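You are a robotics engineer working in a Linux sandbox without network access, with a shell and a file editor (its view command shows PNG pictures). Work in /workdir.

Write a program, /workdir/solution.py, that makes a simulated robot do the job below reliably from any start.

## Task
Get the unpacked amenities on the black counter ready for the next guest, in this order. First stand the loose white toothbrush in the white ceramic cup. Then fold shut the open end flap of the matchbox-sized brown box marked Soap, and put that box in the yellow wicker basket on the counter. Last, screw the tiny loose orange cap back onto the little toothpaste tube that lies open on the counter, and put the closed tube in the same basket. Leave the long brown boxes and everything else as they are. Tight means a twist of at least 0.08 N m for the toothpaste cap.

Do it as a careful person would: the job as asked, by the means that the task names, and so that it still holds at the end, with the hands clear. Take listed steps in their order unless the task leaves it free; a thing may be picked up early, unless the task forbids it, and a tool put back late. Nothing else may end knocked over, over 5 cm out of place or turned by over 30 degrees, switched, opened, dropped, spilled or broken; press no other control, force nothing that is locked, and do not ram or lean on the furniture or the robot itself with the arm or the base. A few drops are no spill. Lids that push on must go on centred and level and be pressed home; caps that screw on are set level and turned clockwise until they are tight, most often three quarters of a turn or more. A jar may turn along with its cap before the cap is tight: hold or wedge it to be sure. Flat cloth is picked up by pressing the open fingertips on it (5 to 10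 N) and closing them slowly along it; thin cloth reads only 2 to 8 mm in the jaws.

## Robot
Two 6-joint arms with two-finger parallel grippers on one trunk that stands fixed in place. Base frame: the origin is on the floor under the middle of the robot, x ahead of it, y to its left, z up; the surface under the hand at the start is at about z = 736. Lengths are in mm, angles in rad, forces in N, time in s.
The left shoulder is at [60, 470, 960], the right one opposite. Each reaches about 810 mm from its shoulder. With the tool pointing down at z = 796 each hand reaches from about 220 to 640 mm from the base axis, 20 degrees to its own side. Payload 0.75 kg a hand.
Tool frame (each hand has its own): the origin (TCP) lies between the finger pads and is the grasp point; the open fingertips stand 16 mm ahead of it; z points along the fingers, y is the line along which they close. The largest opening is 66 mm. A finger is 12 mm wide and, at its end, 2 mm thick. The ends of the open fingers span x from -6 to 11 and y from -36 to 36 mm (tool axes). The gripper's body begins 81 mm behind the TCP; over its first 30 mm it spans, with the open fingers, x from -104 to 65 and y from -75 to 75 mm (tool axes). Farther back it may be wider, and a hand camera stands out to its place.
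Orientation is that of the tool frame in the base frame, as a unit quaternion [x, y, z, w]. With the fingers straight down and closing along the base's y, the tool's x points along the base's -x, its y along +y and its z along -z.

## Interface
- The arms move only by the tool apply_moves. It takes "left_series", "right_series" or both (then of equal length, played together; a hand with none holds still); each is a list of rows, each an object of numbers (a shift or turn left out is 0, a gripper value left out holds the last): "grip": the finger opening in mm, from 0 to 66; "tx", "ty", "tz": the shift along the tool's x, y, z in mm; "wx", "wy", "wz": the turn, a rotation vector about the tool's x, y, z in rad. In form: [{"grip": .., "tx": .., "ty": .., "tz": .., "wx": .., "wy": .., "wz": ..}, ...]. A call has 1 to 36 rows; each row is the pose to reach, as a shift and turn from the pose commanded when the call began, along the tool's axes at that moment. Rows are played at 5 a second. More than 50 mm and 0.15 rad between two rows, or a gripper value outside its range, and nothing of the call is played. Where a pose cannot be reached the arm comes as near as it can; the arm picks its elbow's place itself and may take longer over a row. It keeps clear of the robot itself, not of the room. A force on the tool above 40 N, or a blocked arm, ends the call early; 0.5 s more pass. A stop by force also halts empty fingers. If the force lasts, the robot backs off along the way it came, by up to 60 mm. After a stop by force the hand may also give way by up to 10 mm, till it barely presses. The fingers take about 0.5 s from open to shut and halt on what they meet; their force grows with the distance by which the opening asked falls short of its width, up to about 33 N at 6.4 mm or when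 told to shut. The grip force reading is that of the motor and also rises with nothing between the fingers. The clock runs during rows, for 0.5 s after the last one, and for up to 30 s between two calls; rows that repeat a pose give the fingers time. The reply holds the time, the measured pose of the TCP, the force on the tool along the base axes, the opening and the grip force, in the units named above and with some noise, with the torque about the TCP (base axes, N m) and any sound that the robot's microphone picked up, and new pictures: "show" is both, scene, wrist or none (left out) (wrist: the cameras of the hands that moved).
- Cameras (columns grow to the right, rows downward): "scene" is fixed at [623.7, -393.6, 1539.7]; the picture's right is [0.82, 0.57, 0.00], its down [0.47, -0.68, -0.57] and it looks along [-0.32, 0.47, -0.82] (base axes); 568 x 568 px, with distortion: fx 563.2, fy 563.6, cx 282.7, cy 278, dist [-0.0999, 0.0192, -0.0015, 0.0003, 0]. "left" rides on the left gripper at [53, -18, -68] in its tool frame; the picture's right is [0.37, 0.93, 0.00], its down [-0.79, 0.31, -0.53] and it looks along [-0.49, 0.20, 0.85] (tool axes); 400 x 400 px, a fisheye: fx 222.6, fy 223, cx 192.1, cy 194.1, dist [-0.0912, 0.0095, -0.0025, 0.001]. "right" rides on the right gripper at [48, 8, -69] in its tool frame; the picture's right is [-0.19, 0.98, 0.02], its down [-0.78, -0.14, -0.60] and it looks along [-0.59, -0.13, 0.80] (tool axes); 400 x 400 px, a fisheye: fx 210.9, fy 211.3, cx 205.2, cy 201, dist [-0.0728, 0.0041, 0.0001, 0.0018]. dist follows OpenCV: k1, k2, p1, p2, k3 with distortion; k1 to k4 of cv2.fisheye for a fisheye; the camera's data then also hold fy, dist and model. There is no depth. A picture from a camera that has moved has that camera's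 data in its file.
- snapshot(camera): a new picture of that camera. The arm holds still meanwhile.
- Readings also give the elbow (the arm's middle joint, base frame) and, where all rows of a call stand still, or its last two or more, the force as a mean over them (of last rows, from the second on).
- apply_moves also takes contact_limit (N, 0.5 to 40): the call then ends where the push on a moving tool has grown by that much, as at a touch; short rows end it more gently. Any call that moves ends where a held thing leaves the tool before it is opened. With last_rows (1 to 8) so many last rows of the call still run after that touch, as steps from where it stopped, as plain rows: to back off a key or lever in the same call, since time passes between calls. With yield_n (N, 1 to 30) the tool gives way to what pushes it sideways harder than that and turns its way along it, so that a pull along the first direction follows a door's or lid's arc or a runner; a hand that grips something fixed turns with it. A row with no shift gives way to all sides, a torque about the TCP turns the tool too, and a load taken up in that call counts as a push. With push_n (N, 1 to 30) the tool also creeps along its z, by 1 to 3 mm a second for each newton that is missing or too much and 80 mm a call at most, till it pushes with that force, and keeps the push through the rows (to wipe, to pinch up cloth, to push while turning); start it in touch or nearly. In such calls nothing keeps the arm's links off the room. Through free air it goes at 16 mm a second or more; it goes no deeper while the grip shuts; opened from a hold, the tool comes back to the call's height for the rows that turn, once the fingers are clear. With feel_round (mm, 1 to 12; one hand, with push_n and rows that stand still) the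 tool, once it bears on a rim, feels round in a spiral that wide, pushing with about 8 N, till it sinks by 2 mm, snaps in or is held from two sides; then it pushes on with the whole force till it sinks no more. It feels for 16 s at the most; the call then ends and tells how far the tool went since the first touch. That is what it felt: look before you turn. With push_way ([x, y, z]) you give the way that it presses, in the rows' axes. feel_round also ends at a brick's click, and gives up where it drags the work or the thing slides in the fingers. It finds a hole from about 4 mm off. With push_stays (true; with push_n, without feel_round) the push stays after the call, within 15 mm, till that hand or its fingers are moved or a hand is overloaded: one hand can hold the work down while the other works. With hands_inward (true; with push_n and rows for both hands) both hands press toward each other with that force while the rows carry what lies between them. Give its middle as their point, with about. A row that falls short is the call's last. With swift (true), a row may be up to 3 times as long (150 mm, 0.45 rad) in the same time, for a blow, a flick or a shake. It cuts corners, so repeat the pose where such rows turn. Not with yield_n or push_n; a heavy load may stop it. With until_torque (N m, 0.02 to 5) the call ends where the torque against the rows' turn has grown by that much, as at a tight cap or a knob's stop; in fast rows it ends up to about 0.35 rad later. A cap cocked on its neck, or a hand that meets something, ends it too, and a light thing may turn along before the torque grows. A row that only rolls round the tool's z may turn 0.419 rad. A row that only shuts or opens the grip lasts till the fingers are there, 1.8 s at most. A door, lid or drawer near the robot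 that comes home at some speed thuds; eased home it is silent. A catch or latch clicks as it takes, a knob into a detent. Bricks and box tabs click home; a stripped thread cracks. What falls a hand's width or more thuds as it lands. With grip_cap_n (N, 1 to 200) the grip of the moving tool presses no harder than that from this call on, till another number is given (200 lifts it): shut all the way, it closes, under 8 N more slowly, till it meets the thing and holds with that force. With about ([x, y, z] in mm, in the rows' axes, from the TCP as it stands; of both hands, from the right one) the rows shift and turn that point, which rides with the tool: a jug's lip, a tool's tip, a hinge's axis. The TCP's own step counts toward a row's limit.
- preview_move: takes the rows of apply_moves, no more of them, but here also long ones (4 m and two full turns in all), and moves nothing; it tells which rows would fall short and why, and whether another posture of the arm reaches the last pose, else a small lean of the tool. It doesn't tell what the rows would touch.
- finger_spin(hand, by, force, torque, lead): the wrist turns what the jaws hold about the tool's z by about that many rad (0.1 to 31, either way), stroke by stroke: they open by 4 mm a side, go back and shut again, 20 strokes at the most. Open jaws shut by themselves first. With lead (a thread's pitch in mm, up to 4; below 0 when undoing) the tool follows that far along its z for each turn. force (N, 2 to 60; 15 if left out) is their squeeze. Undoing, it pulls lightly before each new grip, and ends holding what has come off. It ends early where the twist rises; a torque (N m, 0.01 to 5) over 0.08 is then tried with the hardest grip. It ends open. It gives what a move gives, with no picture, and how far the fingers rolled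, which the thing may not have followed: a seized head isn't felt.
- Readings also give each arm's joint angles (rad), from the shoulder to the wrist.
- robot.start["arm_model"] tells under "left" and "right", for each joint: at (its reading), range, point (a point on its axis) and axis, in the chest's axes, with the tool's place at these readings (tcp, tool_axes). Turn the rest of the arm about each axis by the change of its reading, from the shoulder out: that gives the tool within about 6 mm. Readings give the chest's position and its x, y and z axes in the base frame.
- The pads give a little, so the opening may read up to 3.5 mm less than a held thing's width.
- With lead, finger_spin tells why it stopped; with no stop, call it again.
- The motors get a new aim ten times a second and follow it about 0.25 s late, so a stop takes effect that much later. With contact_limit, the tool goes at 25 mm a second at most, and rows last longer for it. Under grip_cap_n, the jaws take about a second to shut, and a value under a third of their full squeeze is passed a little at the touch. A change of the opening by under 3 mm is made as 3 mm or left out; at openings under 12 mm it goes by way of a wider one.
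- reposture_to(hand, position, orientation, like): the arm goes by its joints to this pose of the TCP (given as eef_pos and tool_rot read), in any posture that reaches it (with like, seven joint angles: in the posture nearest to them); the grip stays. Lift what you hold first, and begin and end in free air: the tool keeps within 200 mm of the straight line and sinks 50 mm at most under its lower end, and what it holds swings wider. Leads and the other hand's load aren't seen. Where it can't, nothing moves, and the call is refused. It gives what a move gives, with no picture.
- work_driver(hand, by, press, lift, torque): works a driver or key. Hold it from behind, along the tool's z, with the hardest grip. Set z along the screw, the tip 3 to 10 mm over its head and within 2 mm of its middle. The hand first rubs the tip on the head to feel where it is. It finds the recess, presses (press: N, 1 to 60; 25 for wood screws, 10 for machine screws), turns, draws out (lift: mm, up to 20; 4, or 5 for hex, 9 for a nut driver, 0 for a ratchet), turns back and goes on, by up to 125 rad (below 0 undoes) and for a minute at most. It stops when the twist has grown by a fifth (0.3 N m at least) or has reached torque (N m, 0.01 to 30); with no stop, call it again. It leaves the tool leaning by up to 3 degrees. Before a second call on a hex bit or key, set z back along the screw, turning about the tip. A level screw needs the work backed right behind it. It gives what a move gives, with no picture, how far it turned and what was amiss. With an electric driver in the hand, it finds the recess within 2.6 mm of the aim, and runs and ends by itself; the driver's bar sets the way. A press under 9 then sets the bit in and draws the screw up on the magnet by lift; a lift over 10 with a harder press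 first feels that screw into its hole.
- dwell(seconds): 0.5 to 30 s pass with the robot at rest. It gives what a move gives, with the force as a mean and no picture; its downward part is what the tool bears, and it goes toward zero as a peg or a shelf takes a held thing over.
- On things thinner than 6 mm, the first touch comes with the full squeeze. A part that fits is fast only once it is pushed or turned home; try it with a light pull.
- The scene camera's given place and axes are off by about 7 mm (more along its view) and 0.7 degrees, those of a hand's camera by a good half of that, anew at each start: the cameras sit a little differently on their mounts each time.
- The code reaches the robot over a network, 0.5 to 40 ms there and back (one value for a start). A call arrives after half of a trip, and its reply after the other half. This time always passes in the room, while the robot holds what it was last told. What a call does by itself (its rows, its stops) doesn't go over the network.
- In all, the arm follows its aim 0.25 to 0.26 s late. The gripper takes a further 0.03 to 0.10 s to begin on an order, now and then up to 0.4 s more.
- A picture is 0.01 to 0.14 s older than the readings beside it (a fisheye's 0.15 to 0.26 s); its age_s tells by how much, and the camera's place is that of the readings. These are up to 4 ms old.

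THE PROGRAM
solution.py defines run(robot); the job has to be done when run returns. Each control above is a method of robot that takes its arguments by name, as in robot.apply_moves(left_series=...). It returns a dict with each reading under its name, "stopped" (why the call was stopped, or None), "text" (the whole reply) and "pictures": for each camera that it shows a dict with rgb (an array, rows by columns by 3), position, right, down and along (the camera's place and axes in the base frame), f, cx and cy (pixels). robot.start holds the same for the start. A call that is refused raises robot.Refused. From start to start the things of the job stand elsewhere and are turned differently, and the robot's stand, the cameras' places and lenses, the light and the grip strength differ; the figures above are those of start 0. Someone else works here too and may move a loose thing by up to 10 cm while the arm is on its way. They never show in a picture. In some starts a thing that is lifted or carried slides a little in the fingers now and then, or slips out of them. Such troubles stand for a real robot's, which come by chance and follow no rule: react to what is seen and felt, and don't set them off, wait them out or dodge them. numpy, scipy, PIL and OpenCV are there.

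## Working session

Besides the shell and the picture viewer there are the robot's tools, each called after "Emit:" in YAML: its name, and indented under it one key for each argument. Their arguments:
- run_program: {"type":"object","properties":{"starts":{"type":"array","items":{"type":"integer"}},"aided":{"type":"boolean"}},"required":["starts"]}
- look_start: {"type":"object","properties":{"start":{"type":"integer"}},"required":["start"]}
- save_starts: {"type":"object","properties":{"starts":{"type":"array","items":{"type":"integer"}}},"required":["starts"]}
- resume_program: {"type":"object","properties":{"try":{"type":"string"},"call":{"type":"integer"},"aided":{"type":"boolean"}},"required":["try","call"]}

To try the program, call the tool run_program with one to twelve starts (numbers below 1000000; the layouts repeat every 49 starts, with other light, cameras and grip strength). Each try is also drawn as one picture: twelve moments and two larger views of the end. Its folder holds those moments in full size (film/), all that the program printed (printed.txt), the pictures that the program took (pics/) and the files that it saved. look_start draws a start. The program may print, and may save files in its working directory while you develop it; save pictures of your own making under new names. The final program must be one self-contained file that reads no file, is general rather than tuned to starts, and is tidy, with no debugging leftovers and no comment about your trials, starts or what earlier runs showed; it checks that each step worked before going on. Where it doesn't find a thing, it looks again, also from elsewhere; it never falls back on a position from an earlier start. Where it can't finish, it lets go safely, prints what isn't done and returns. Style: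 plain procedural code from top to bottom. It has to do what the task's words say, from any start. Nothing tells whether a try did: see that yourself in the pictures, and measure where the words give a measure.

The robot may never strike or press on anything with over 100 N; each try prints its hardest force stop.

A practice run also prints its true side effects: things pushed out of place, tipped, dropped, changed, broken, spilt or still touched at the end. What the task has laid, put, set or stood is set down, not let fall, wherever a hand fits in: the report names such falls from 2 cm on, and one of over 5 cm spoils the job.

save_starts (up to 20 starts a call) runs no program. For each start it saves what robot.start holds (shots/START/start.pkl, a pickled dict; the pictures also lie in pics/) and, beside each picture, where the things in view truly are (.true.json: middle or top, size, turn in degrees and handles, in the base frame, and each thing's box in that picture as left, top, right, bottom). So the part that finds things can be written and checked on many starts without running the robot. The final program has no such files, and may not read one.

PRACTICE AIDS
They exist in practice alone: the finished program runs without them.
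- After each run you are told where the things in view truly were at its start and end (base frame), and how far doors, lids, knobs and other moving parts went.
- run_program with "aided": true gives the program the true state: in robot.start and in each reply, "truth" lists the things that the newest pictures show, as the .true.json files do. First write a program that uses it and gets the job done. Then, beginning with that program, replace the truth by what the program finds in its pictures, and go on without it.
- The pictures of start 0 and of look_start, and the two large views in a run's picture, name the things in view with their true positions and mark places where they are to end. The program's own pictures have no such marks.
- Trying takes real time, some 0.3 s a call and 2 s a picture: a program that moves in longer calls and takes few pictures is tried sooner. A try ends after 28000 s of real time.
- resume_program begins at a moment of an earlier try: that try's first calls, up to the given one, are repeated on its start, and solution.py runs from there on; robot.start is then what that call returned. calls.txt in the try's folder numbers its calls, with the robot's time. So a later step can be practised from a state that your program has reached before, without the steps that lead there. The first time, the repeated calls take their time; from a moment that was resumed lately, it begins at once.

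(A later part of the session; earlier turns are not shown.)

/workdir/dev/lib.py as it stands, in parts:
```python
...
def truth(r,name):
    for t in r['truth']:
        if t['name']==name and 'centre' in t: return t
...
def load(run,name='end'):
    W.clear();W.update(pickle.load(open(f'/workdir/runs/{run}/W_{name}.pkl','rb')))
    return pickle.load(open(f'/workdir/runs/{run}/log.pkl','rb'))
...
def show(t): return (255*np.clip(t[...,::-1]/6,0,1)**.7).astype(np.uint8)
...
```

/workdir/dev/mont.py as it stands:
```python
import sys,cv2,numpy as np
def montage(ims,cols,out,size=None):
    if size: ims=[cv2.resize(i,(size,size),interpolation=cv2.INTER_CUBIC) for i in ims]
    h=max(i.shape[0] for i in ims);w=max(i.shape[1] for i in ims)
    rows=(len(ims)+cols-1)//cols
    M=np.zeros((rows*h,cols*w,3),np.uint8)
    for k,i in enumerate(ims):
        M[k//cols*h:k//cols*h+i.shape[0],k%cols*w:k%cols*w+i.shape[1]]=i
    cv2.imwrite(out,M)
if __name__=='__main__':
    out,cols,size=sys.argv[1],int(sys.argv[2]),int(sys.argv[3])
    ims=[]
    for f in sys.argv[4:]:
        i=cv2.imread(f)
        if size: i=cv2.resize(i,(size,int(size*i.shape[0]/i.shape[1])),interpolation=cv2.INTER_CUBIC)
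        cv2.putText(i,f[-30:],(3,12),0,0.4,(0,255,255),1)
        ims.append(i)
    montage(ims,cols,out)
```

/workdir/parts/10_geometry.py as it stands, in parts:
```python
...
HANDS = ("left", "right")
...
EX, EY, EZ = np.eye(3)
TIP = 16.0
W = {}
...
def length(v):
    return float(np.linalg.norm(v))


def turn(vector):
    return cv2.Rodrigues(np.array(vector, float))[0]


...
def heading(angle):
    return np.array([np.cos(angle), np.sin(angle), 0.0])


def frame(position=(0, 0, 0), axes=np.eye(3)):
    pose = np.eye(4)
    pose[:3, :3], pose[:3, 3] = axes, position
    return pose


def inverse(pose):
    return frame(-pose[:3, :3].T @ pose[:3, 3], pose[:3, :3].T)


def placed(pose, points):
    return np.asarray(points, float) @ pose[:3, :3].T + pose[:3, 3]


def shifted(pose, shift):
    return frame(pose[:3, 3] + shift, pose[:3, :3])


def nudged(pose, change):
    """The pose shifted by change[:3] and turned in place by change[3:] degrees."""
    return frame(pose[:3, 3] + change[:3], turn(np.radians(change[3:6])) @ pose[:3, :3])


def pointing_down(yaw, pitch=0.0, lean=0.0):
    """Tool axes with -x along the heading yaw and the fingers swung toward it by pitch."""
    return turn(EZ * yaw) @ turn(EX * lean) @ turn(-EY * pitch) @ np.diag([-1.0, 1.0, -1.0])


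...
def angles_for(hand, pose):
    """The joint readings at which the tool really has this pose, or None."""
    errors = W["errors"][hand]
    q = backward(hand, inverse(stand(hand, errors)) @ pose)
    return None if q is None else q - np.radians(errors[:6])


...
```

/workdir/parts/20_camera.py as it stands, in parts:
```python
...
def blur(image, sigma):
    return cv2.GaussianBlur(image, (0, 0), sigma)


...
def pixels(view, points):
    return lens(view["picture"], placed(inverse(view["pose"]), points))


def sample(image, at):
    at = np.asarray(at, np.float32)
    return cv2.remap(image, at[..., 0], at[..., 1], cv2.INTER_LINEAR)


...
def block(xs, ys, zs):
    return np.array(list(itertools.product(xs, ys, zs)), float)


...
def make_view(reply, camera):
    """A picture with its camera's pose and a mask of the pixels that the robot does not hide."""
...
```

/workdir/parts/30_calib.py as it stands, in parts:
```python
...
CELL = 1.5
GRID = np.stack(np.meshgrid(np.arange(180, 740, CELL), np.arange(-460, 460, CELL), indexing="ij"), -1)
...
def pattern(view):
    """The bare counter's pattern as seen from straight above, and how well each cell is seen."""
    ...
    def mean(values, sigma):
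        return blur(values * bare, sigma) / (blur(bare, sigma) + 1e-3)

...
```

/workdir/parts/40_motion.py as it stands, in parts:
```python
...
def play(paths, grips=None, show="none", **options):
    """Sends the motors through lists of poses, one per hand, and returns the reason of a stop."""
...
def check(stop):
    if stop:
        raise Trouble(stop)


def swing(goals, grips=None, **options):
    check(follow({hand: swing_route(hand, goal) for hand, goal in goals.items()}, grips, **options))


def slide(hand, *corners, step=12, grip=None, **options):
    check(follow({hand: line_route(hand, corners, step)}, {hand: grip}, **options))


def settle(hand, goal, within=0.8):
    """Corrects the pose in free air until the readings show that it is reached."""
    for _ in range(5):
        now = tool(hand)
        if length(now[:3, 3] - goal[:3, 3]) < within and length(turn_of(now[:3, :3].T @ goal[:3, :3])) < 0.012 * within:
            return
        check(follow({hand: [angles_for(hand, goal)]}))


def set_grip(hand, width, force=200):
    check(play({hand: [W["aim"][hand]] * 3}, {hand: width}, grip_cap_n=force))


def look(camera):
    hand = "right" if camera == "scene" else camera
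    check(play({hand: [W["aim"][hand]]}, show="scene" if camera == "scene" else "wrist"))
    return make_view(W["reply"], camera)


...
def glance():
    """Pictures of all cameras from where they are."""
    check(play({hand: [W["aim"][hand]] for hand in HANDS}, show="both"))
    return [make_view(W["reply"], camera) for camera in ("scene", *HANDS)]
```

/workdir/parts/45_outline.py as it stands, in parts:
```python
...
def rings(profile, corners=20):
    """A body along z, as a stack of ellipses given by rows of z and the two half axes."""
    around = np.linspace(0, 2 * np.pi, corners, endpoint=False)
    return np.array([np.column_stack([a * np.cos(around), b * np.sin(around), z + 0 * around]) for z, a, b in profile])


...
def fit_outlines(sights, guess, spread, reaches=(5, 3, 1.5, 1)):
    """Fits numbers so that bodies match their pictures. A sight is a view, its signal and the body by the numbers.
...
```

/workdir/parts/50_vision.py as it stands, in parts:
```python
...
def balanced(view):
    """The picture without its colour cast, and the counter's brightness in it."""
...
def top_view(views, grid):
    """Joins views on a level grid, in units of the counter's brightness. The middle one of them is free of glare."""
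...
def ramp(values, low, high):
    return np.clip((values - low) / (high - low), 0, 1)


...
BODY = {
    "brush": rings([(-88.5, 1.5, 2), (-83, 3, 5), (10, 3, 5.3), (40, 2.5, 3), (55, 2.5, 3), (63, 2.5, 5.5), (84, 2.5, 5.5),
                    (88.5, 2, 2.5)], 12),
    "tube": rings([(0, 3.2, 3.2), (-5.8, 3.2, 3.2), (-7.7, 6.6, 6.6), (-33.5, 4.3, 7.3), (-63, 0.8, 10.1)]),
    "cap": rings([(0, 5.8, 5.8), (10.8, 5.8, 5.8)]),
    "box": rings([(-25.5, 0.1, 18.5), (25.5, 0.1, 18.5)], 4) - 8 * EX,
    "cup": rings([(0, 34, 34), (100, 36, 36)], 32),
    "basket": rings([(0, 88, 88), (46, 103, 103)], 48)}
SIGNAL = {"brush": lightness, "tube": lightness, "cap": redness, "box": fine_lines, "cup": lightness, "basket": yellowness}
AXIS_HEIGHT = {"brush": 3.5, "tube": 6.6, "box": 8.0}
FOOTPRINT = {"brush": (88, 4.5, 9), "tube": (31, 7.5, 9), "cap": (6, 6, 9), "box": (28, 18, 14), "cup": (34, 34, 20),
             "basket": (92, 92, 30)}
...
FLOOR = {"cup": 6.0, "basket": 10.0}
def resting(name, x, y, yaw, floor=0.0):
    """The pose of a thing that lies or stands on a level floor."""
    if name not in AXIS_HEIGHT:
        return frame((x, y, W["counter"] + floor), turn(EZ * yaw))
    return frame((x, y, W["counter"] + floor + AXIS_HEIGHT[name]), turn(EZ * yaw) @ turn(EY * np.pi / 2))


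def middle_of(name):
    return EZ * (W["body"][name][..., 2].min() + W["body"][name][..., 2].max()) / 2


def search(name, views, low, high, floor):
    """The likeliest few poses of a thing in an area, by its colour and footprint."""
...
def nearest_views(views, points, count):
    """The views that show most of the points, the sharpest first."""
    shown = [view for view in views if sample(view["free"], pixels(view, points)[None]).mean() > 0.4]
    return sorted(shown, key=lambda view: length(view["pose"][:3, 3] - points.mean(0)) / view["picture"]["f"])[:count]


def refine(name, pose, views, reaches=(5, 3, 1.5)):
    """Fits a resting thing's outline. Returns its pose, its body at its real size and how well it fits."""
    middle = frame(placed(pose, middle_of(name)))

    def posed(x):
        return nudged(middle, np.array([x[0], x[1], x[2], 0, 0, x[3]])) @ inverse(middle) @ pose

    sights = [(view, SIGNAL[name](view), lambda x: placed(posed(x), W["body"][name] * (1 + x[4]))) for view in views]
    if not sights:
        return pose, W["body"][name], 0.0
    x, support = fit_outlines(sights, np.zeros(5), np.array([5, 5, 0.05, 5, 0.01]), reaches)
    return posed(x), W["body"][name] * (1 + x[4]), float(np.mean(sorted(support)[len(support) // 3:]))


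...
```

View /tmp/a.png

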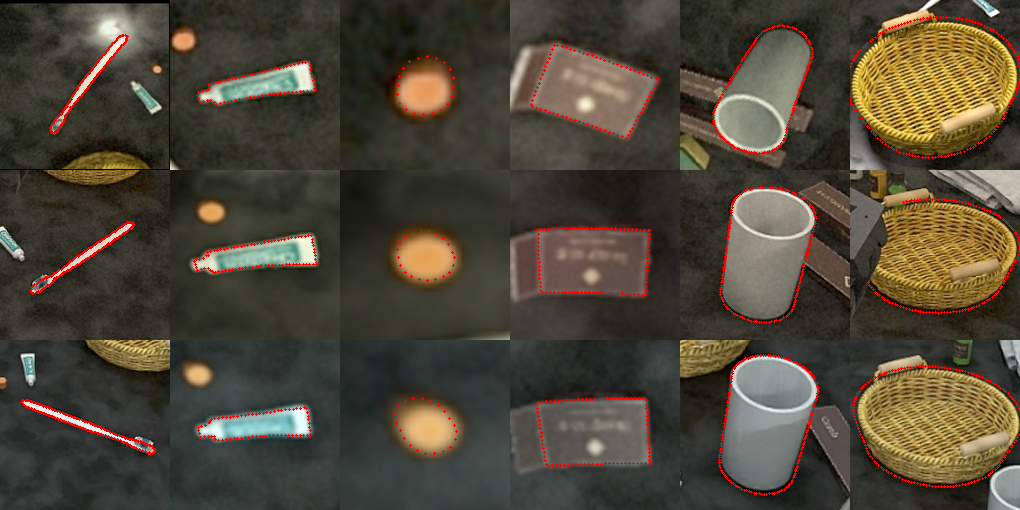

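```bash
cd /workdir && python3 - <<'EOF'
import re
s=open('parts/50_vision.py').read()
s=s.replace('''rings([(-25.5, 0.1, 18.5), (25.5, 0.1, 18.5)], 4) - 8 * EX''','''rings([(-26.3, 0.1, 19.3), (26.3, 0.1, 19.3)], 4) - 8 * EX''')
s=s.replace('''rings([(0, 34, 34), (100, 36, 36)], 32)''','''rings([(0, 35, 35), (101, 36.5, 36.5)], 32)''')
s=s.replace('''rings([(0, 88, 88), (46, 103, 103)], 48)''','''rings([(0, 95, 95), (48, 110, 110)], 48)''')
i=s.index('def refine(')
s=s[:i]+'''def refine(name, pose, views, reaches):
    """Fits a resting thing's outline and, if it fits, notes its pose and size. Tells whether it did."""
    middle = frame(placed(pose, middle_of(name)))

    def posed(x):
        return nudged(middle, np.array([x[0], x[1], 0, 0, 0, x[2]])) @ inverse(middle) @ pose

    sights = [(view, SIGNAL[name](view), lambda x: placed(posed(x), W["body"][name] * (1 + x[3])))
              for view in nearest_views(views, placed(pose, W["body"][name]).reshape(-1, 3), 4)]
    if not sights:
        return False
    x, support = fit_outlines(sights, np.zeros(4), np.array([5, 5, 5, 0.02 if name in ("tube", "cap") else 1e-4]), reaches)
    W["debug"] = np.round(support, 2)
    if np.mean(sorted(support)[len(support) // 2:]) < 0.45:
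        return False
    W["pose"][name], W["body"][name] = posed(x), W["body"][name] * (1 + x[3])
    return True


def shown_at(views, signal, points):
    """The mean of a signal over each row of points, in the views that show them."""
    total, count = 0, 1e-3
    for view in views:
        at = pixels(view, points)
        free = sample(view["free"], at)
        total, count = total + (sample(signal(view), at) * free).sum(1), count + free.sum(1)
    return total / count


def flap_lines(pose, views):
    """How clearly the edges of an open flap show at the box's front end."""
    rim = [(0.5, -18), (0.7, -18), (0.9, -18), (0.5, 18), (0.7, 18), (0.9, 18)] + [(1, y) for y in range(-18, 19, 4)]
    flaps = [[(15.5 * out * np.cos(angle) - 8, y, 25.5 + 15.5 * out * np.sin(angle)) for out, y in rim]
             for angle in np.radians(range(30, 166, 4))]
    return shown_at(views, fine_lines, placed(pose, flaps)).max()


def front_cue(name, pose, views):
    """A number that is greater when the pose has the thing the right way round."""
    views = nearest_views(views, placed(pose, W["body"][name]).reshape(-1, 3), 4)
    if name not in AXIS_HEIGHT or not views:
        return 0.0
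    if name == "box":
        return flap_lines(pose, views)
    tail = block([-2], (-3, 0, 3), range(-80, -35, 3)) if name == "brush" else block([0], (-7, 7), range(-61, -54))
    return shown_at(views, lambda view: np.sqrt(balanced(view)[0].min(2)), placed(pose, tail)[None])[0]


def right_way_round(name, pose, views):
    return max(pose, pose @ frame(2 * middle_of(name), turn(EX * np.pi)), key=lambda way: front_cue(name, way, views))


def beige(view):
    image, level = balanced(view)
    red, _, blue = np.moveaxis(cv2.erode(blur(image, 0.7), np.ones((3, 3))) + 1, -1, 0)
    return ramp(red / blue, 1.15, 1.35) * ramp(blue / level, 1, 4)


def handles_toward_x(pose, views):
    """The basket's pose, turned so that its two handles lie on its x axis."""
    turns = [pose @ frame(axes=turn(EZ * yaw)) for yaw in np.radians(range(0, 180, 4))]
    handles = block((-97, 97), range(-30, 31, 5), [63])
    return turns[shown_at(views, beige, np.array([placed(way, handles) for way in turns])).argmax()]


def find(name, views, low=(200, -480), high=(760, 480), floor=0.0):
    """Looks for a thing in an area and notes its pose. Tells whether it is there."""
    for pose in search(name, views, low, high, floor):
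        if refine(name, right_way_round(name, pose, views), views, (8, 4, 2) if name in FLOOR else (5, 2.5, 1.5)):
            pose = W["pose"][name]
            W["pose"][name] = handles_toward_x(pose, views) if name == "basket" else right_way_round(name, pose, views)
            return True
    return False


'''
open('parts/50_vision.py','w').write(s)
EOF
cat > dev/t2.py <<'EOF'
exec(open('/workdir/dev/lib.py').read())
np.set_printoptions(precision=1)
NAMES={'brush':'toothbrush','tube':'toothpaste tube','cap':'toothpaste cap','box':'soap box','cup':'toothbrush cup','basket':'counter basket'}
ims=[]
for s in (1,3,6,11,14,18):
    L=load('023_start%d'%s);r=L[-1][2]
    for sub in (slice(0,7),slice(4,7)):
        W['pose']={};W['body']=dict(BODY);V=W['S'][sub];print(s,end=' ');t0=time.time()
        for n in NAMES:
            W['debug']=None
            if not find(n,V): print(n,'NONE',W['debug'],end=' | ');continue
            P=W['pose'][n];t=truth(r,NAMES[n]);c=placed(P,middle_of(n))
            k=2 if n in AXIS_HEIGHT else 0
            yaw=np.degrees(np.arctan2(P[1,k],P[0,k]))
            print(n[:4],'%.0f'%((yaw-t['yaw']+180)%360-180) if n not in('cup','cap') else '','%.1f/%.0f'%(np.ptp(W['body'][n][...,2]),t['size'][2]) if n in ('tube','cap') else '',*(['%.2f'%front_cue(n,Q,V) for Q in (P,P@frame(2*middle_of(n),turn(EX*np.pi)))] if n in AXIS_HEIGHT else []),end=' | ')
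        print(' %.1fs'%(time.time()-t0))
    pats=[pattern(v) for v in W['views']+W['S']]
    ws=[(w>0.01).astype(np.float32) for p,w in pats]
    S=sum(p*w for (p,_),w in zip(pats,ws));Q=sum((p*w)**2 for (p,_),w in zip(pats,ws));A=sum(ws)
    c=blur((S*S-Q)/(A*A-A+1),6)
    T=show(top_view(W['S'],np.dstack([GRID,np.full(GRID.shape[:2],W['counter'])])))
    T[c<0.15,2]=200
    ims.append(cv2.resize(T[::-1,::-1],None,fx=.55,fy=.55))
montage(ims,3,'/tmp/a.png')
EOF
python3 dev/t2.py
```

```text
1 brus -1  14.42 11.39 | tube -90 62.6/60 14.32 7.79 | cap  10.9/10 | box -0  2.69 1.76 | cup   | bask -91  |  3.1s
1 brus -1  13.86 10.95 | tube -89 62.3/60 13.76 8.82 | cap  10.9/10 | box -0  2.62 1.56 | cup   | bask -89  |  2.6s
3 brus -1  13.32 10.85 | tube -90 61.3/59 13.14 5.54 | cap  10.9/10 | box -0  2.44 1.47 | cup   | bask 91  |  3.1s
3 brus -1  13.93 11.18 | tube -90 61.8/59 13.36 6.05 | cap  10.8/10 | box -0  2.51 1.29 | cup   | bask 91  |  2.4s
6 brus 0  13.22 10.44 | tube -90 62.8/60 13.85 6.90 | cap  10.9/10 | box 1  2.26 1.54 | cup   | bask 89  |  3.1s
6 brus -0  13.65 10.84 | tube -90 63.5/60 14.32 7.78 | cap  10.9/10 | box 1  2.67 1.22 | cup   | bask 91  |  2.6s
11 brus 0  13.52 10.29 | tube -89 67.4/65 12.91 8.91 | cap  11.1/11 | box -0  2.38 1.24 | cup   | bask -93  |  3.0s
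11 brus 0  13.61 10.05 | tube -88 65.8/65 13.48 9.20 | cap  10.9/11 | box 1  2.32 1.27 | cup   | bask -93  |  2.5s
14 brus 0  13.09 10.34 | tube -90 67.9/67 11.70 9.40 | cap  11.3/11 | box 1  2.41 1.60 | cup   | bask 91  |  3.1s
14 brus 0  13.23 10.09 | tube -90 66.7/67 12.26 9.38 | cap  11.1/11 | box 1  2.70 2.26 | cup   | bask 92  |  2.4s
18 brus -0  14.64 11.81 | tube -89 64.7/62 14.51 8.02 | cap  11.0/11 | box 1  2.47 1.23 | cup   | bask -88  |  3.0s
18 brus -0  14.47 11.26 | tube -89 64.1/62 14.13 8.13 | cap  10.9/11 | box 1  2.63 1.27 | cup   | bask -88  |  2.5s
```

View /tmp/a.png

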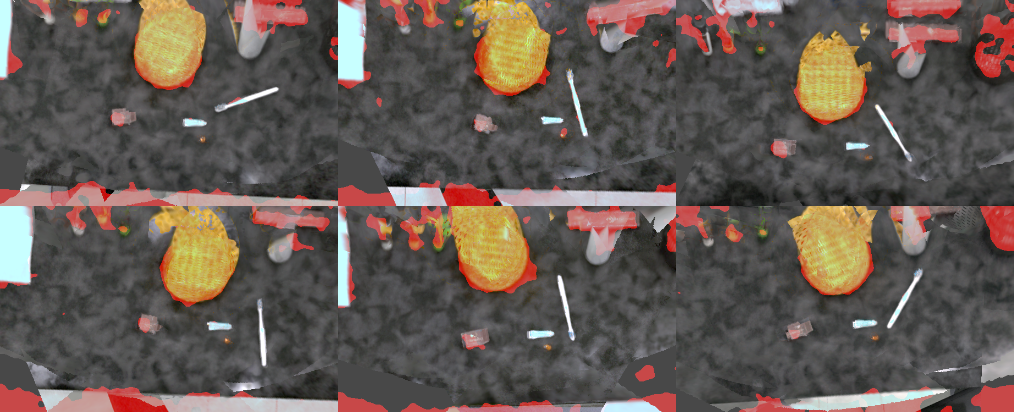

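```bash
cd /workdir && python3 - <<'EOF'
s=open('parts/50_vision.py').read()
s=s.replace('''def middle_of(name):
    return EZ * (W["body"][name][..., 2].min() + W["body"][name][..., 2].max()) / 2
''','''def body_of(name):
    return BODY[name] * (W["scale"] if name in ("tube", "cap") else 1)


def corners_of(name):
    return block((-8, 8), (-18.5, 0, 18.5), (-26, 0, 26)) if name == "box" else body_of(name).reshape(-1, 3)


def middle_of(name):
    return EZ * (body_of(name)[..., 2].min() + body_of(name)[..., 2].max()) / 2
''')
s=s.replace('placed(pose, W["body"][name]).reshape(-1, 3)','placed(pose, corners_of(name))')
s=s.replace('W["pose"][name], W["body"][name] = posed(x), W["body"][name] * (1 + x[3])','W["pose"][name], W["scale"] = posed(x), float(np.clip(W["scale"] * (1 + x[3]), 0.88, 1.14))')
s=s.replace('W["body"][name]','body_of(name)').replace('0.02 if name in ("tube", "cap") else 1e-4','0.02 if name == "tube" else 1e-5')
s=s.replace('range(30, 166, 4)','range(90, 166, 4)')
open('parts/50_vision.py','w').write(s)

s=open('parts/40_motion.py').read()
s=s[:s.index('def look(camera)')]+'''def glance(show="both"):
    """Pictures from where the cameras are."""
    check(play({hand: [W["aim"][hand]] for hand in HANDS}, show=show))
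    return [make_view(W["reply"], camera) for camera in (*HANDS, "scene") if camera in W["reply"]["pictures"]]


'''
s=s[:s.index('def settle(')]+s[s.index('def set_grip('):]
s=s[:s.index('def swing(')]+s[s.index('def slide('):]
open('parts/40_motion.py','w').write(s)
EOF
cat > parts/60_plan.py <<'EOF'
# ---------------------------------------------------------------- planning

MAP_CELL = 3.0
MAP = np.stack(np.meshgrid(np.arange(0, 900, MAP_CELL), np.arange(-720, 720, MAP_CELL), indexing="ij"), -1)
OPEN = {"brush": 30, "tube": 32, "cap": 26, "box": 66}
HOLD_AT = {"brush": 25, "tube": -23, "box": 0}
TOO_COSTLY = 25.0


def disc(radius):
    return cv2.getStructuringElement(cv2.MORPH_ELLIPSE, (2 * round(radius / MAP_CELL) + 1,) * 2)


def map_cells(points):
    cells = np.clip(np.rint((points[..., :2] - MAP[0, 0]) / MAP_CELL).astype(int), 0, np.array(MAP.shape[:2]) - 1)
    return cells[..., 0], cells[..., 1]


def map_counter(views):
    """Notes where all views agree on the marble's pattern. Wide patches where they don't may be tall things."""
    patterns = [pattern(view) for view in views]
    total, squares = sum(spots for spots, _ in patterns), sum(spots ** 2 for spots, _ in patterns)
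    count = sum(1.0 * (seen > 0) for _, seen in patterns)
    agreement = blur((total ** 2 - squares) / (count ** 2 - count + 1), 6)
    W["bare"] = (sample(agreement, (MAP - GRID[0, 0])[..., ::-1] / CELL) > 0.15).astype(np.uint8)
    unknown = (W["bare"] == 0) & (MAP[..., 0] > 340)
    for name in set(FLOOR) & set(W["pose"]):
        unknown &= np.linalg.norm(MAP - W["pose"][name][:2, 3], axis=2) > FOOTPRINT[name][0] + 40
    W["clutter"] = 190.0 * cv2.dilate(cv2.erode(unknown.astype(np.uint8), disc(21)), disc(42))


def relief(without=None):
    """The heights of what stands on the counter: as they are, and with a margin round them."""
    heights = np.where(MAP[..., 0] < 185, 105.0, 0.0)
    for name, pose in W["pose"].items():
        own = np.zeros(heights.shape)
        if name == "basket":
            x, y = np.moveaxis((MAP - pose[:2, 3]) @ pose[:2, :2], -1, 0)
            own = np.interp(np.hypot(x, y), (80, 96, 110, 111), (FLOOR[name], 52, 52, 0))
            own[(np.abs(np.abs(x) - 97) < 12) & (np.abs(y) < 45)] = 72
        elif name != without:
            corners = placed(pose, corners_of(name))
            cv2.fillConvexPoly(own, cv2.convexHull(np.column_stack(map_cells(corners)[::-1]).astype(np.int32)),
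                               corners[:, 2].max() - W["counter"])
        heights = np.maximum(heights, own)
    return heights, np.maximum(cv2.dilate(heights, disc(15)), W["clutter"])


def hand_points(width):
    """Points on the surface of a hand whose jaws are this wide."""
    points = [block((-2.5 - 0.3 * back, 7.5 + 0.25 * back), np.outer((-1, 1), (width / 2, width / 2 + 3 + 0.4 * back)).ravel(),
                    [TIP - back]) for back in range(0, 78, 7)]
    points += [block((-25, 20), np.linspace(-76, 76, 9), (-65, -105)), block((43, 64), (-25, 0, 25), (-72, -97))]
    points += [block([x], (-22, 0, 22), [z]) for x, z in ((-62, -105), (-82, -99), (-103, -93), (-120, -124), (-80, -143))]
    return np.concatenate(points + [block((-42, 35), (-40, 0, 40), range(-260, -110, 28))])


def crowding(poses, points, heights):
    """How badly points that ride with the tool get into things, or near them, at each pose."""
    at = np.einsum("nij,pj->npi", poses[:, :3, :3], points) + poses[:, None, :3, 3]
    cells, above = map_cells(at), at[..., 2] - W["counter"]
    margin = np.clip(-0.2 * points[:, 2], 0, 20)
    return (np.maximum(heights[0][cells] + 0.2 * margin - above, 0).max(1)
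            + 0.05 * np.maximum(heights[1][cells] + margin - above, 0).max(1))


def stretch(hand, poses):
    """Grows as the arm straightens, where it gets unsteady."""
    reach = np.linalg.norm(poses[:, :3, 3] - 200 * poses[:, :3, 2] - W["arm"][hand]["points"][1], axis=1)
    return (np.maximum(reach - 490, 0) / 40) ** 2 + np.maximum(reach - 585, 0) + (np.maximum(260 - reach, 0) / 40) ** 2


def cramp(hand, pose):
    """Grows as joints near their limits or the wrist straightens, at a pose and above it."""
    worst = 0.0
    for lift in (0, 80):
        q = angles_for(hand, shifted(pose, EZ * lift))
        if q is None:
            return np.inf
        low, high = W["arm"][hand]["range"].T
        room = np.minimum(q - low, high - q).min()
        worst = max(worst, np.inf if room < 0.04 else 8 * max(0.2 - room, 0) + 40 * max(0.55 - q[4], 0) ** 2)
    return worst


def easiest(hand, poses, costs, points, heights, limit=TOO_COSTLY):
    """The lowest whole cost among tool poses, and that pose's number."""
    poses = np.array(poses)
    costs = costs + stretch(hand, poses)
    near = np.flatnonzero(costs < limit)
    costs[near] += crowding(poses[near], points, heights)
    best = np.inf, None
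    for k in np.argsort(costs):
        if costs[k] >= min(limit, best[0]):
            break
        cost = costs[k] + cramp(hand, poses[k])
        if cost < min(limit, best[0]):
            best = cost, k
    return best


def grasp(point, floor, yaw, pitch, across=2.5):
    """The tool pose that has a point between the pads and the fingertips just over a floor."""
    axes = pointing_down(yaw, pitch)
    ahead = (point[2] - floor - 5 * abs(np.sin(pitch))) / np.cos(pitch)
    return frame(point - axes @ [across, 0, TIP - ahead], axes)


def holds(name):
    """Ways to hold a thing where it lies: its pose in the tool's axes, and a cost."""
    pose = W["pose"][name]
    floor = placed(pose, corners_of(name))[:, 2].min()
    if name == "cap":
        return [(inverse(grasp(placed(pose, middle_of(name)), floor + 4, yaw, 0, 0.3)) @ pose, 0.0)
                for yaw in np.radians(range(0, 360, 20))]
    yaw = np.arctan2(pose[1, 2], pose[0, 2]) + (name == "box") * np.pi / 2
    gap = {"brush": -0.3, "tube": 0.5, "box": 3}[name]
    return [(inverse(grasp(placed(pose, EZ * HOLD_AT[name]), floor + gap, yaw + back, pitch)) @ pose, 0.5 * pitch ** 2)
            for back in (0, np.pi) for pitch in np.radians((-39, -32, -25, 0, 20, 35, 45))]


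def laid(name, spots, floor, tilts=(0,)):
    """Poses and costs of a thing that is about to be let go just over spots of a floor."""
    poses, costs = [], []
    for tilt, yaw in itertools.product(np.radians(tilts), np.radians(range(0, 360, 15))):
        pose = resting(name, 0, 0, yaw) @ frame(axes=turn((EZ if name == "box" else EY) * tilt))
        pose = shifted(pose, -placed(pose, middle_of(name)))
        height = W["counter"] + floor - placed(pose, corners_of(name))[:, 2].min()
        poses += [shifted(pose, (x, y, height)) for x, y, _ in spots]
        costs += [cost + 8 * tilt ** 2 for _, _, cost in spots]
    return np.array(poses), np.array(costs)


def in_basket(name):
    x, y = W["pose"]["basket"][:2, 3]
    spots = [(x + a, y + b, np.hypot(a, b) / 100) for a, b in itertools.product(range(-40, 41, 10), repeat=2)
             if np.hypot(a, b) < 43 and (a + b) % 20 == 0]
    return laid(name, spots, FLOOR["basket"] + 4, (-15, 0, 15))


def on_counter(name):
    room = cv2.erode(W["bare"] * (relief(name)[1] == 0), disc(48))
    spots = [(x, y, np.hypot(x - 340, y) / 100 + 5 * (room[map_cells(np.array([x, y]))] == 0))
             for x, y in itertools.product(range(310, 420, 25), range(-125, 150, 25))]
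    return laid(name, sorted(spots, key=lambda spot: spot[2])[:25], 1.5)


def in_cup(name):
    poses = []
    for way, spin in itertools.product(np.radians(range(0, 360, 45)), np.radians(range(0, 360, 10))):
        axes = turn(np.cross(EZ, heading(way)) * 0.17) @ turn(EZ * spin)
        tail = W["pose"]["cup"][:3, 3] - 16 * heading(way) + EZ * (FLOOR["cup"] + 4)
        poses.append(frame(tail - axes[:, 2] * BODY[name][0, 0, 2], axes))
    return np.array(poses), np.zeros(len(poses))


def loaded_hand(name, hold):
    return np.concatenate([hand_points(OPEN[name]), placed(hold, corners_of(name)[::3])])


def plan_release(hand, name, hold, places, limit=TOO_COSTLY):
    """The cost and the tool pose of the best among places for a held thing."""
    poses = places[0] @ inverse(hold)
    cost, k = easiest(hand, poses, places[1], loaded_hand(name, hold), relief(name), limit)
    return cost, None if k is None else poses[k]


def plan_grasp(name, places=None, hands=HANDS, ways=None):
    """The cost, the hand and the hold with which a thing is best taken and, if places are given, put in one of them."""
    heights, points = relief(name), hand_points(OPEN[name])
    options = [(easiest(hand, [W["pose"][name] @ inverse(hold)], cost, points, heights)[0], hand, hold)
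               for hand in hands for hold, cost in ways or holds(name)]
    best = TOO_COSTLY, None, None
    for cost, hand, hold in sorted(options, key=lambda option: option[0]):
        if places and cost < best[0]:
            cost += plan_release(hand, name, hold, places, best[0] - cost)[0]
        if cost < best[0]:
            best = cost, hand, hold
    return best


EOF
cat > dev/t3.py <<'EOF'
exec(open('/workdir/dev/lib.py').read())
np.set_printoptions(precision=1)
NAMES={'brush':'toothbrush','tube':'toothpaste tube','cap':'toothpaste cap','box':'soap box','cup':'toothbrush cup','basket':'counter basket'}
L=load('023_start1')
W['scale']=1;W['pose']={};map_counter(W['views']);W['clutter']*=0;W['bare']=(MAP[...,0]>260).astype(np.uint8)
def d(h,P): return '%s t%.0f r%.0f q5=%.1f'%(h[0],np.degrees(np.arccos(-P[2,2]))*np.sign(-P[2,0]),length(P[:3,3]-200*P[:3,2]-W['arm'][h]['points'][1]),angles_for(h,P)[4])
for s in range(20):
    T=json.load(open(glob.glob('/workdir/shots/%d/pics/*scene.true.json'%s)[0]))
    T={'truth':T if isinstance(T,list) else T['things']}
    W['pose']={}
    for n in NAMES:
        t=truth(T,NAMES[n]);W['pose'][n]=resting(n,*t['centre'][:2],np.radians(t['yaw']-90*(n in('tube','basket'))))@frame(-middle_of(n)*(n=='tube'))
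    t0=time.time();print(s,end=' ')
    for n,f in (('brush',in_cup),('box',in_basket),('tube',in_basket)):
        pl=f(n);c,h,H=plan_grasp(n,pl)
        if h is None: print(n,'NONE',end=' | ');continue
        print('%.1f'%c,d(h,W['pose'][n]@inverse(H)),'>',d(h,plan_release(h,n,H,pl)[1])[2:],end=' | ')
    c,h,H=plan_grasp('tube',None,['left'],holds('tube')[7:10])
    print('%.1f'%c,h and d(h,W['pose']['tube']@inverse(H)),'%.1f'%plan_release('left','tube',holds('tube')[9][0],pl)[0],'%.1fs'%(time.time()-t0))
EOF
python3 dev/t3.py
```

```text
0 brush NONE | 1.0 l t20 r443 q5=1.1 > t20 r512 q5=0.7 | 1.2 l t-25 r497 q5=0.6 > t-25 r515 q5=0.7 | 0.6 l t-25 r497 q5=0.6 0.5 0.5s
1 brush NONE | 6.1 l t-25 r431 q5=0.6 > t-40 r568 q5=0.5 | 4.4 r t20 r465 q5=0.6 > t35 r558 q5=0.5 | 3.3 l t-32 r554 q5=0.8 5.7 0.6sTraceback (most recent call last):
  File "/workdir/dev/t3.py", line 12, in <module>
    t=truth(T,NAMES[n]);W['pose'][n]=resting(n,*t['centre'][:2],np.radians(t['yaw']-90*(n in('tube','basket'))))@frame(-middle_of(n)*(n=='tube'))
                                                ~^^^^^^^^^^
TypeError: 'NoneType' object is not subscriptable
```

```bash
cd /workdir && python3 - <<'EOF'
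s=open('parts/60_plan.py').read()
s=s.replace('''        own = np.zeros(heights.shape)
        if name == "basket":
            x, y = np.moveaxis((MAP - pose[:2, 3]) @ pose[:2, :2], -1, 0)
''','''        own = np.zeros(heights.shape)
        x, y = np.moveaxis((MAP - pose[:2, 3]) @ pose[:2, :2], -1, 0)
        if name == "cup":
            own = np.interp(np.hypot(x, y), (30, 31, 38, 39), (FLOOR[name], 102, 102, 0))
        elif name == "basket":
''')
s=s.replace('''    return np.concatenate([hand_points(OPEN[name]), placed(hold, corners_of(name)[::3])])''','''    return np.concatenate([hand_points(OPEN[name]), placed(hold, corners_of(name)[::2])])''')
s=s.replace('''    cost, k = easiest(hand, poses, places[1], loaded_hand(name, hold), relief(name), limit)''','''    points = hand_points(OPEN[name]) if name == "brush" else loaded_hand(name, hold)
    cost, k = easiest(hand, poses, places[1], points, relief(name), limit)''')
open('parts/60_plan.py','w').write(s)
s=open('dev/t3.py').read()
s=s.replace('''    T=json.load(open(glob.glob('/workdir/shots/%d/pics/*scene.true.json'%s)[0]))
    T={'truth':T if isinstance(T,list) else T['things']}''','''    T=[json.load(open(f)) for f in glob.glob('/workdir/shots/%d/pics/*.true.json'%s)]
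    T={'truth':sum([t if isinstance(t,list) else t['things'] for t in T],[])}''')
open('dev/t3.py','w').write(s)
EOF
python3 dev/t3.py
```

```text
0 0.1 r t0 r500 q5=0.9 > t-80 r470 q5=1.1 | 1.0 l t20 r443 q5=1.1 > t20 r512 q5=0.7 | 1.2 l t-25 r497 q5=0.6 > t-25 r515 q5=0.7 | 0.6 l t-25 r497 q5=0.6 0.5 0.7s
1 0.0 r t0 r488 q5=0.9 > t80 r456 q5=1.0 | 6.1 l t-25 r431 q5=0.6 > t-40 r568 q5=0.5 | 4.4 r t20 r465 q5=0.6 > t35 r558 q5=0.5 | 3.3 l t-32 r554 q5=0.8 5.7 0.7sTraceback (most recent call last):
  File "/workdir/dev/t3.py", line 12, in <module>
    t=truth(T,NAMES[n]);W['pose'][n]=resting(n,*t['centre'][:2],np.radians(t['yaw']-90*(n in('tube','basket'))))@frame(-middle_of(n)*(n=='tube'))
                                                ~^^^^^^^^^^
TypeError: 'NoneType' object is not subscriptable
```

```bash
cd /workdir && python3 - <<'EOF'
s=open('dev/t3.py').read()
s=s.replace("    W['pose']={}\n    for n in NAMES:","    W['pose']={}\n    if not all(truth(T,n) for n in NAMES.values()): continue\n    for n in NAMES:")
open('dev/t3.py','w').write(s)
EOF
python3 dev/t3.py
```

```text
0 0.1 r t0 r500 q5=0.9 > t-80 r470 q5=1.1 | 1.0 l t20 r443 q5=1.1 > t20 r512 q5=0.7 | 1.2 l t-25 r497 q5=0.6 > t-25 r515 q5=0.7 | 0.6 l t-25 r497 q5=0.6 0.5 0.6s
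1 0.0 r t0 r488 q5=0.9 > t80 r456 q5=1.0 | 6.1 l t-25 r431 q5=0.6 > t-40 r568 q5=0.5 | 4.4 r t20 r465 q5=0.6 > t35 r558 q5=0.5 | 3.3 l t-32 r554 q5=0.8 5.7 0.6s
3 0.1 r t0 r505 q5=1.0 > t-80 r432 q5=1.0 | 4.1 l t-25 r444 q5=0.5 > t-40 r552 q5=0.5 | 4.1 r t35 r411 q5=0.5 > t35 r554 q5=0.7 | 25.0 None 3.7 0.5s
4 0.7 r t0 r444 q5=0.8 > t82 r467 q5=1.3 | 8.7 l t20 r440 q5=0.7 > t35 r582 q5=0.7 | 2.4 r t-39 r376 q5=0.5 > t-39 r526 q5=0.5 | 1.7 l t-39 r538 q5=0.6 7.4 0.6s
5 0.1 r t20 r486 q5=0.7 > t-69 r486 q5=0.6 | 1.8 l t35 r348 q5=0.7 > t35 r515 q5=0.5 | 1.9 l t-25 r506 q5=0.7 > t-25 r515 q5=0.6 | 0.6 l t-25 r506 q5=0.7 1.3 0.7s
6 0.0 r t0 r434 q5=0.8 > t80 r447 q5=1.1 | 1.0 l t35 r327 q5=0.5 > t35 r503 q5=0.6 | 3.1 r t-39 r410 q5=0.5 > t-39 r535 q5=0.5 | 12.2 l t-25 r504 q5=0.6 0.9 0.5s
7 0.0 r t0 r378 q5=0.6 > t-80 r462 q5=1.0 | 2.9 l t45 r380 q5=0.8 > t30 r523 q5=0.6 | 2.5 r t-39 r417 q5=0.6 > t-39 r508 q5=0.5 | 25.0 None 2.5 0.5s
8 0.0 r t0 r472 q5=0.9 > t80 r453 q5=1.1 | 2.9 l t-25 r480 q5=1.2 > t-40 r529 q5=0.6 | 2.4 r t-32 r425 q5=0.5 > t-32 r516 q5=0.5 | 1.2 l t-32 r514 q5=0.6 2.7 0.7s
9 0.1 r t20 r450 q5=0.5 > t-60 r475 q5=0.7 | 5.8 l t20 r479 q5=0.8 > t35 r567 q5=0.6 | 6.9 r t-32 r441 q5=0.5 > t-47 r558 q5=0.4 | 11.9 l t-39 r574 q5=0.8 6.7 0.5s
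11 0.0 r t0 r411 q5=0.7 > t82 r462 q5=1.2 | 19.0 l t35 r445 q5=0.5 > t50 r576 q5=0.6 | 1.9 r t-39 r382 q5=0.6 > t-39 r514 q5=0.6 | 25.0 None 20.6 0.6s
12 2.6 r t-0 r554 q5=1.1 > t-80 r466 q5=1.0 | 6.2 l t-25 r423 q5=0.7 > t-40 r567 q5=0.5 | 7.1 r t20 r468 q5=0.7 > t35 r571 q5=0.6 | 3.9 l t-39 r543 q5=0.6 5.7 0.8s
13 0.0 r t-0 r394 q5=0.7 > t83 r485 q5=1.5 | 2.4 l t20 r500 q5=1.3 > t35 r526 q5=0.5 | 3.2 r t45 r357 q5=0.6 > t30 r519 q5=0.5 | 3.2 l t-32 r542 q5=0.7 2.6 0.7s
14 0.0 r t0 r480 q5=0.9 > t80 r437 q5=1.0 | 4.0 l t35 r444 q5=0.8 > t35 r547 q5=0.5 | 6.8 l t-39 r549 q5=0.6 > t-39 r554 q5=0.6 | 3.1 l t-39 r549 q5=0.6 3.7 0.6s
15 0.0 r t0 r456 q5=0.8 > t-80 r444 q5=1.0 | 18.1 l t-32 r397 q5=0.5 > t-47 r572 q5=0.5 | 6.0 r t-25 r442 q5=0.5 > t-40 r558 q5=0.5 | 4.5 l t-39 r559 q5=0.7 12.0 0.6s
16 0.1 r t20 r488 q5=0.9 > t-63 r480 q5=0.7 | 3.4 l t20 r513 q5=1.3 > t35 r539 q5=0.5 | 3.7 l t-39 r511 q5=0.6 > t-39 r543 q5=0.5 | 1.0 l t-39 r511 q5=0.6 2.9 0.6s
17 0.0 r t0 r439 q5=0.8 > t80 r470 q5=1.1 | 1.5 l t20 r417 q5=0.7 > t20 r520 q5=0.7 | 2.1 l t-32 r516 q5=0.5 > t-32 r519 q5=0.5 | 1.1 l t-32 r516 q5=0.5 0.8 0.6s
18 1.0 r t0 r531 q5=1.0 > t-81 r489 q5=1.0 | 5.2 l t-32 r444 q5=0.8 > t-47 r552 q5=0.5 | 5.6 r t35 r462 q5=0.6 > t35 r567 q5=0.6 | 3.2 l t-32 r553 q5=0.7 5.0 0.7s
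19 0.0 r t-0 r401 q5=0.7 > t83 r489 q5=1.4 | 2.7 l t20 r422 q5=0.5 > t35 r531 q5=0.5 | 4.3 r t45 r373 q5=0.6 > t30 r544 q5=0.6 | 18.2 l t-25 r583 q5=1.0 2.8 0.6s
```

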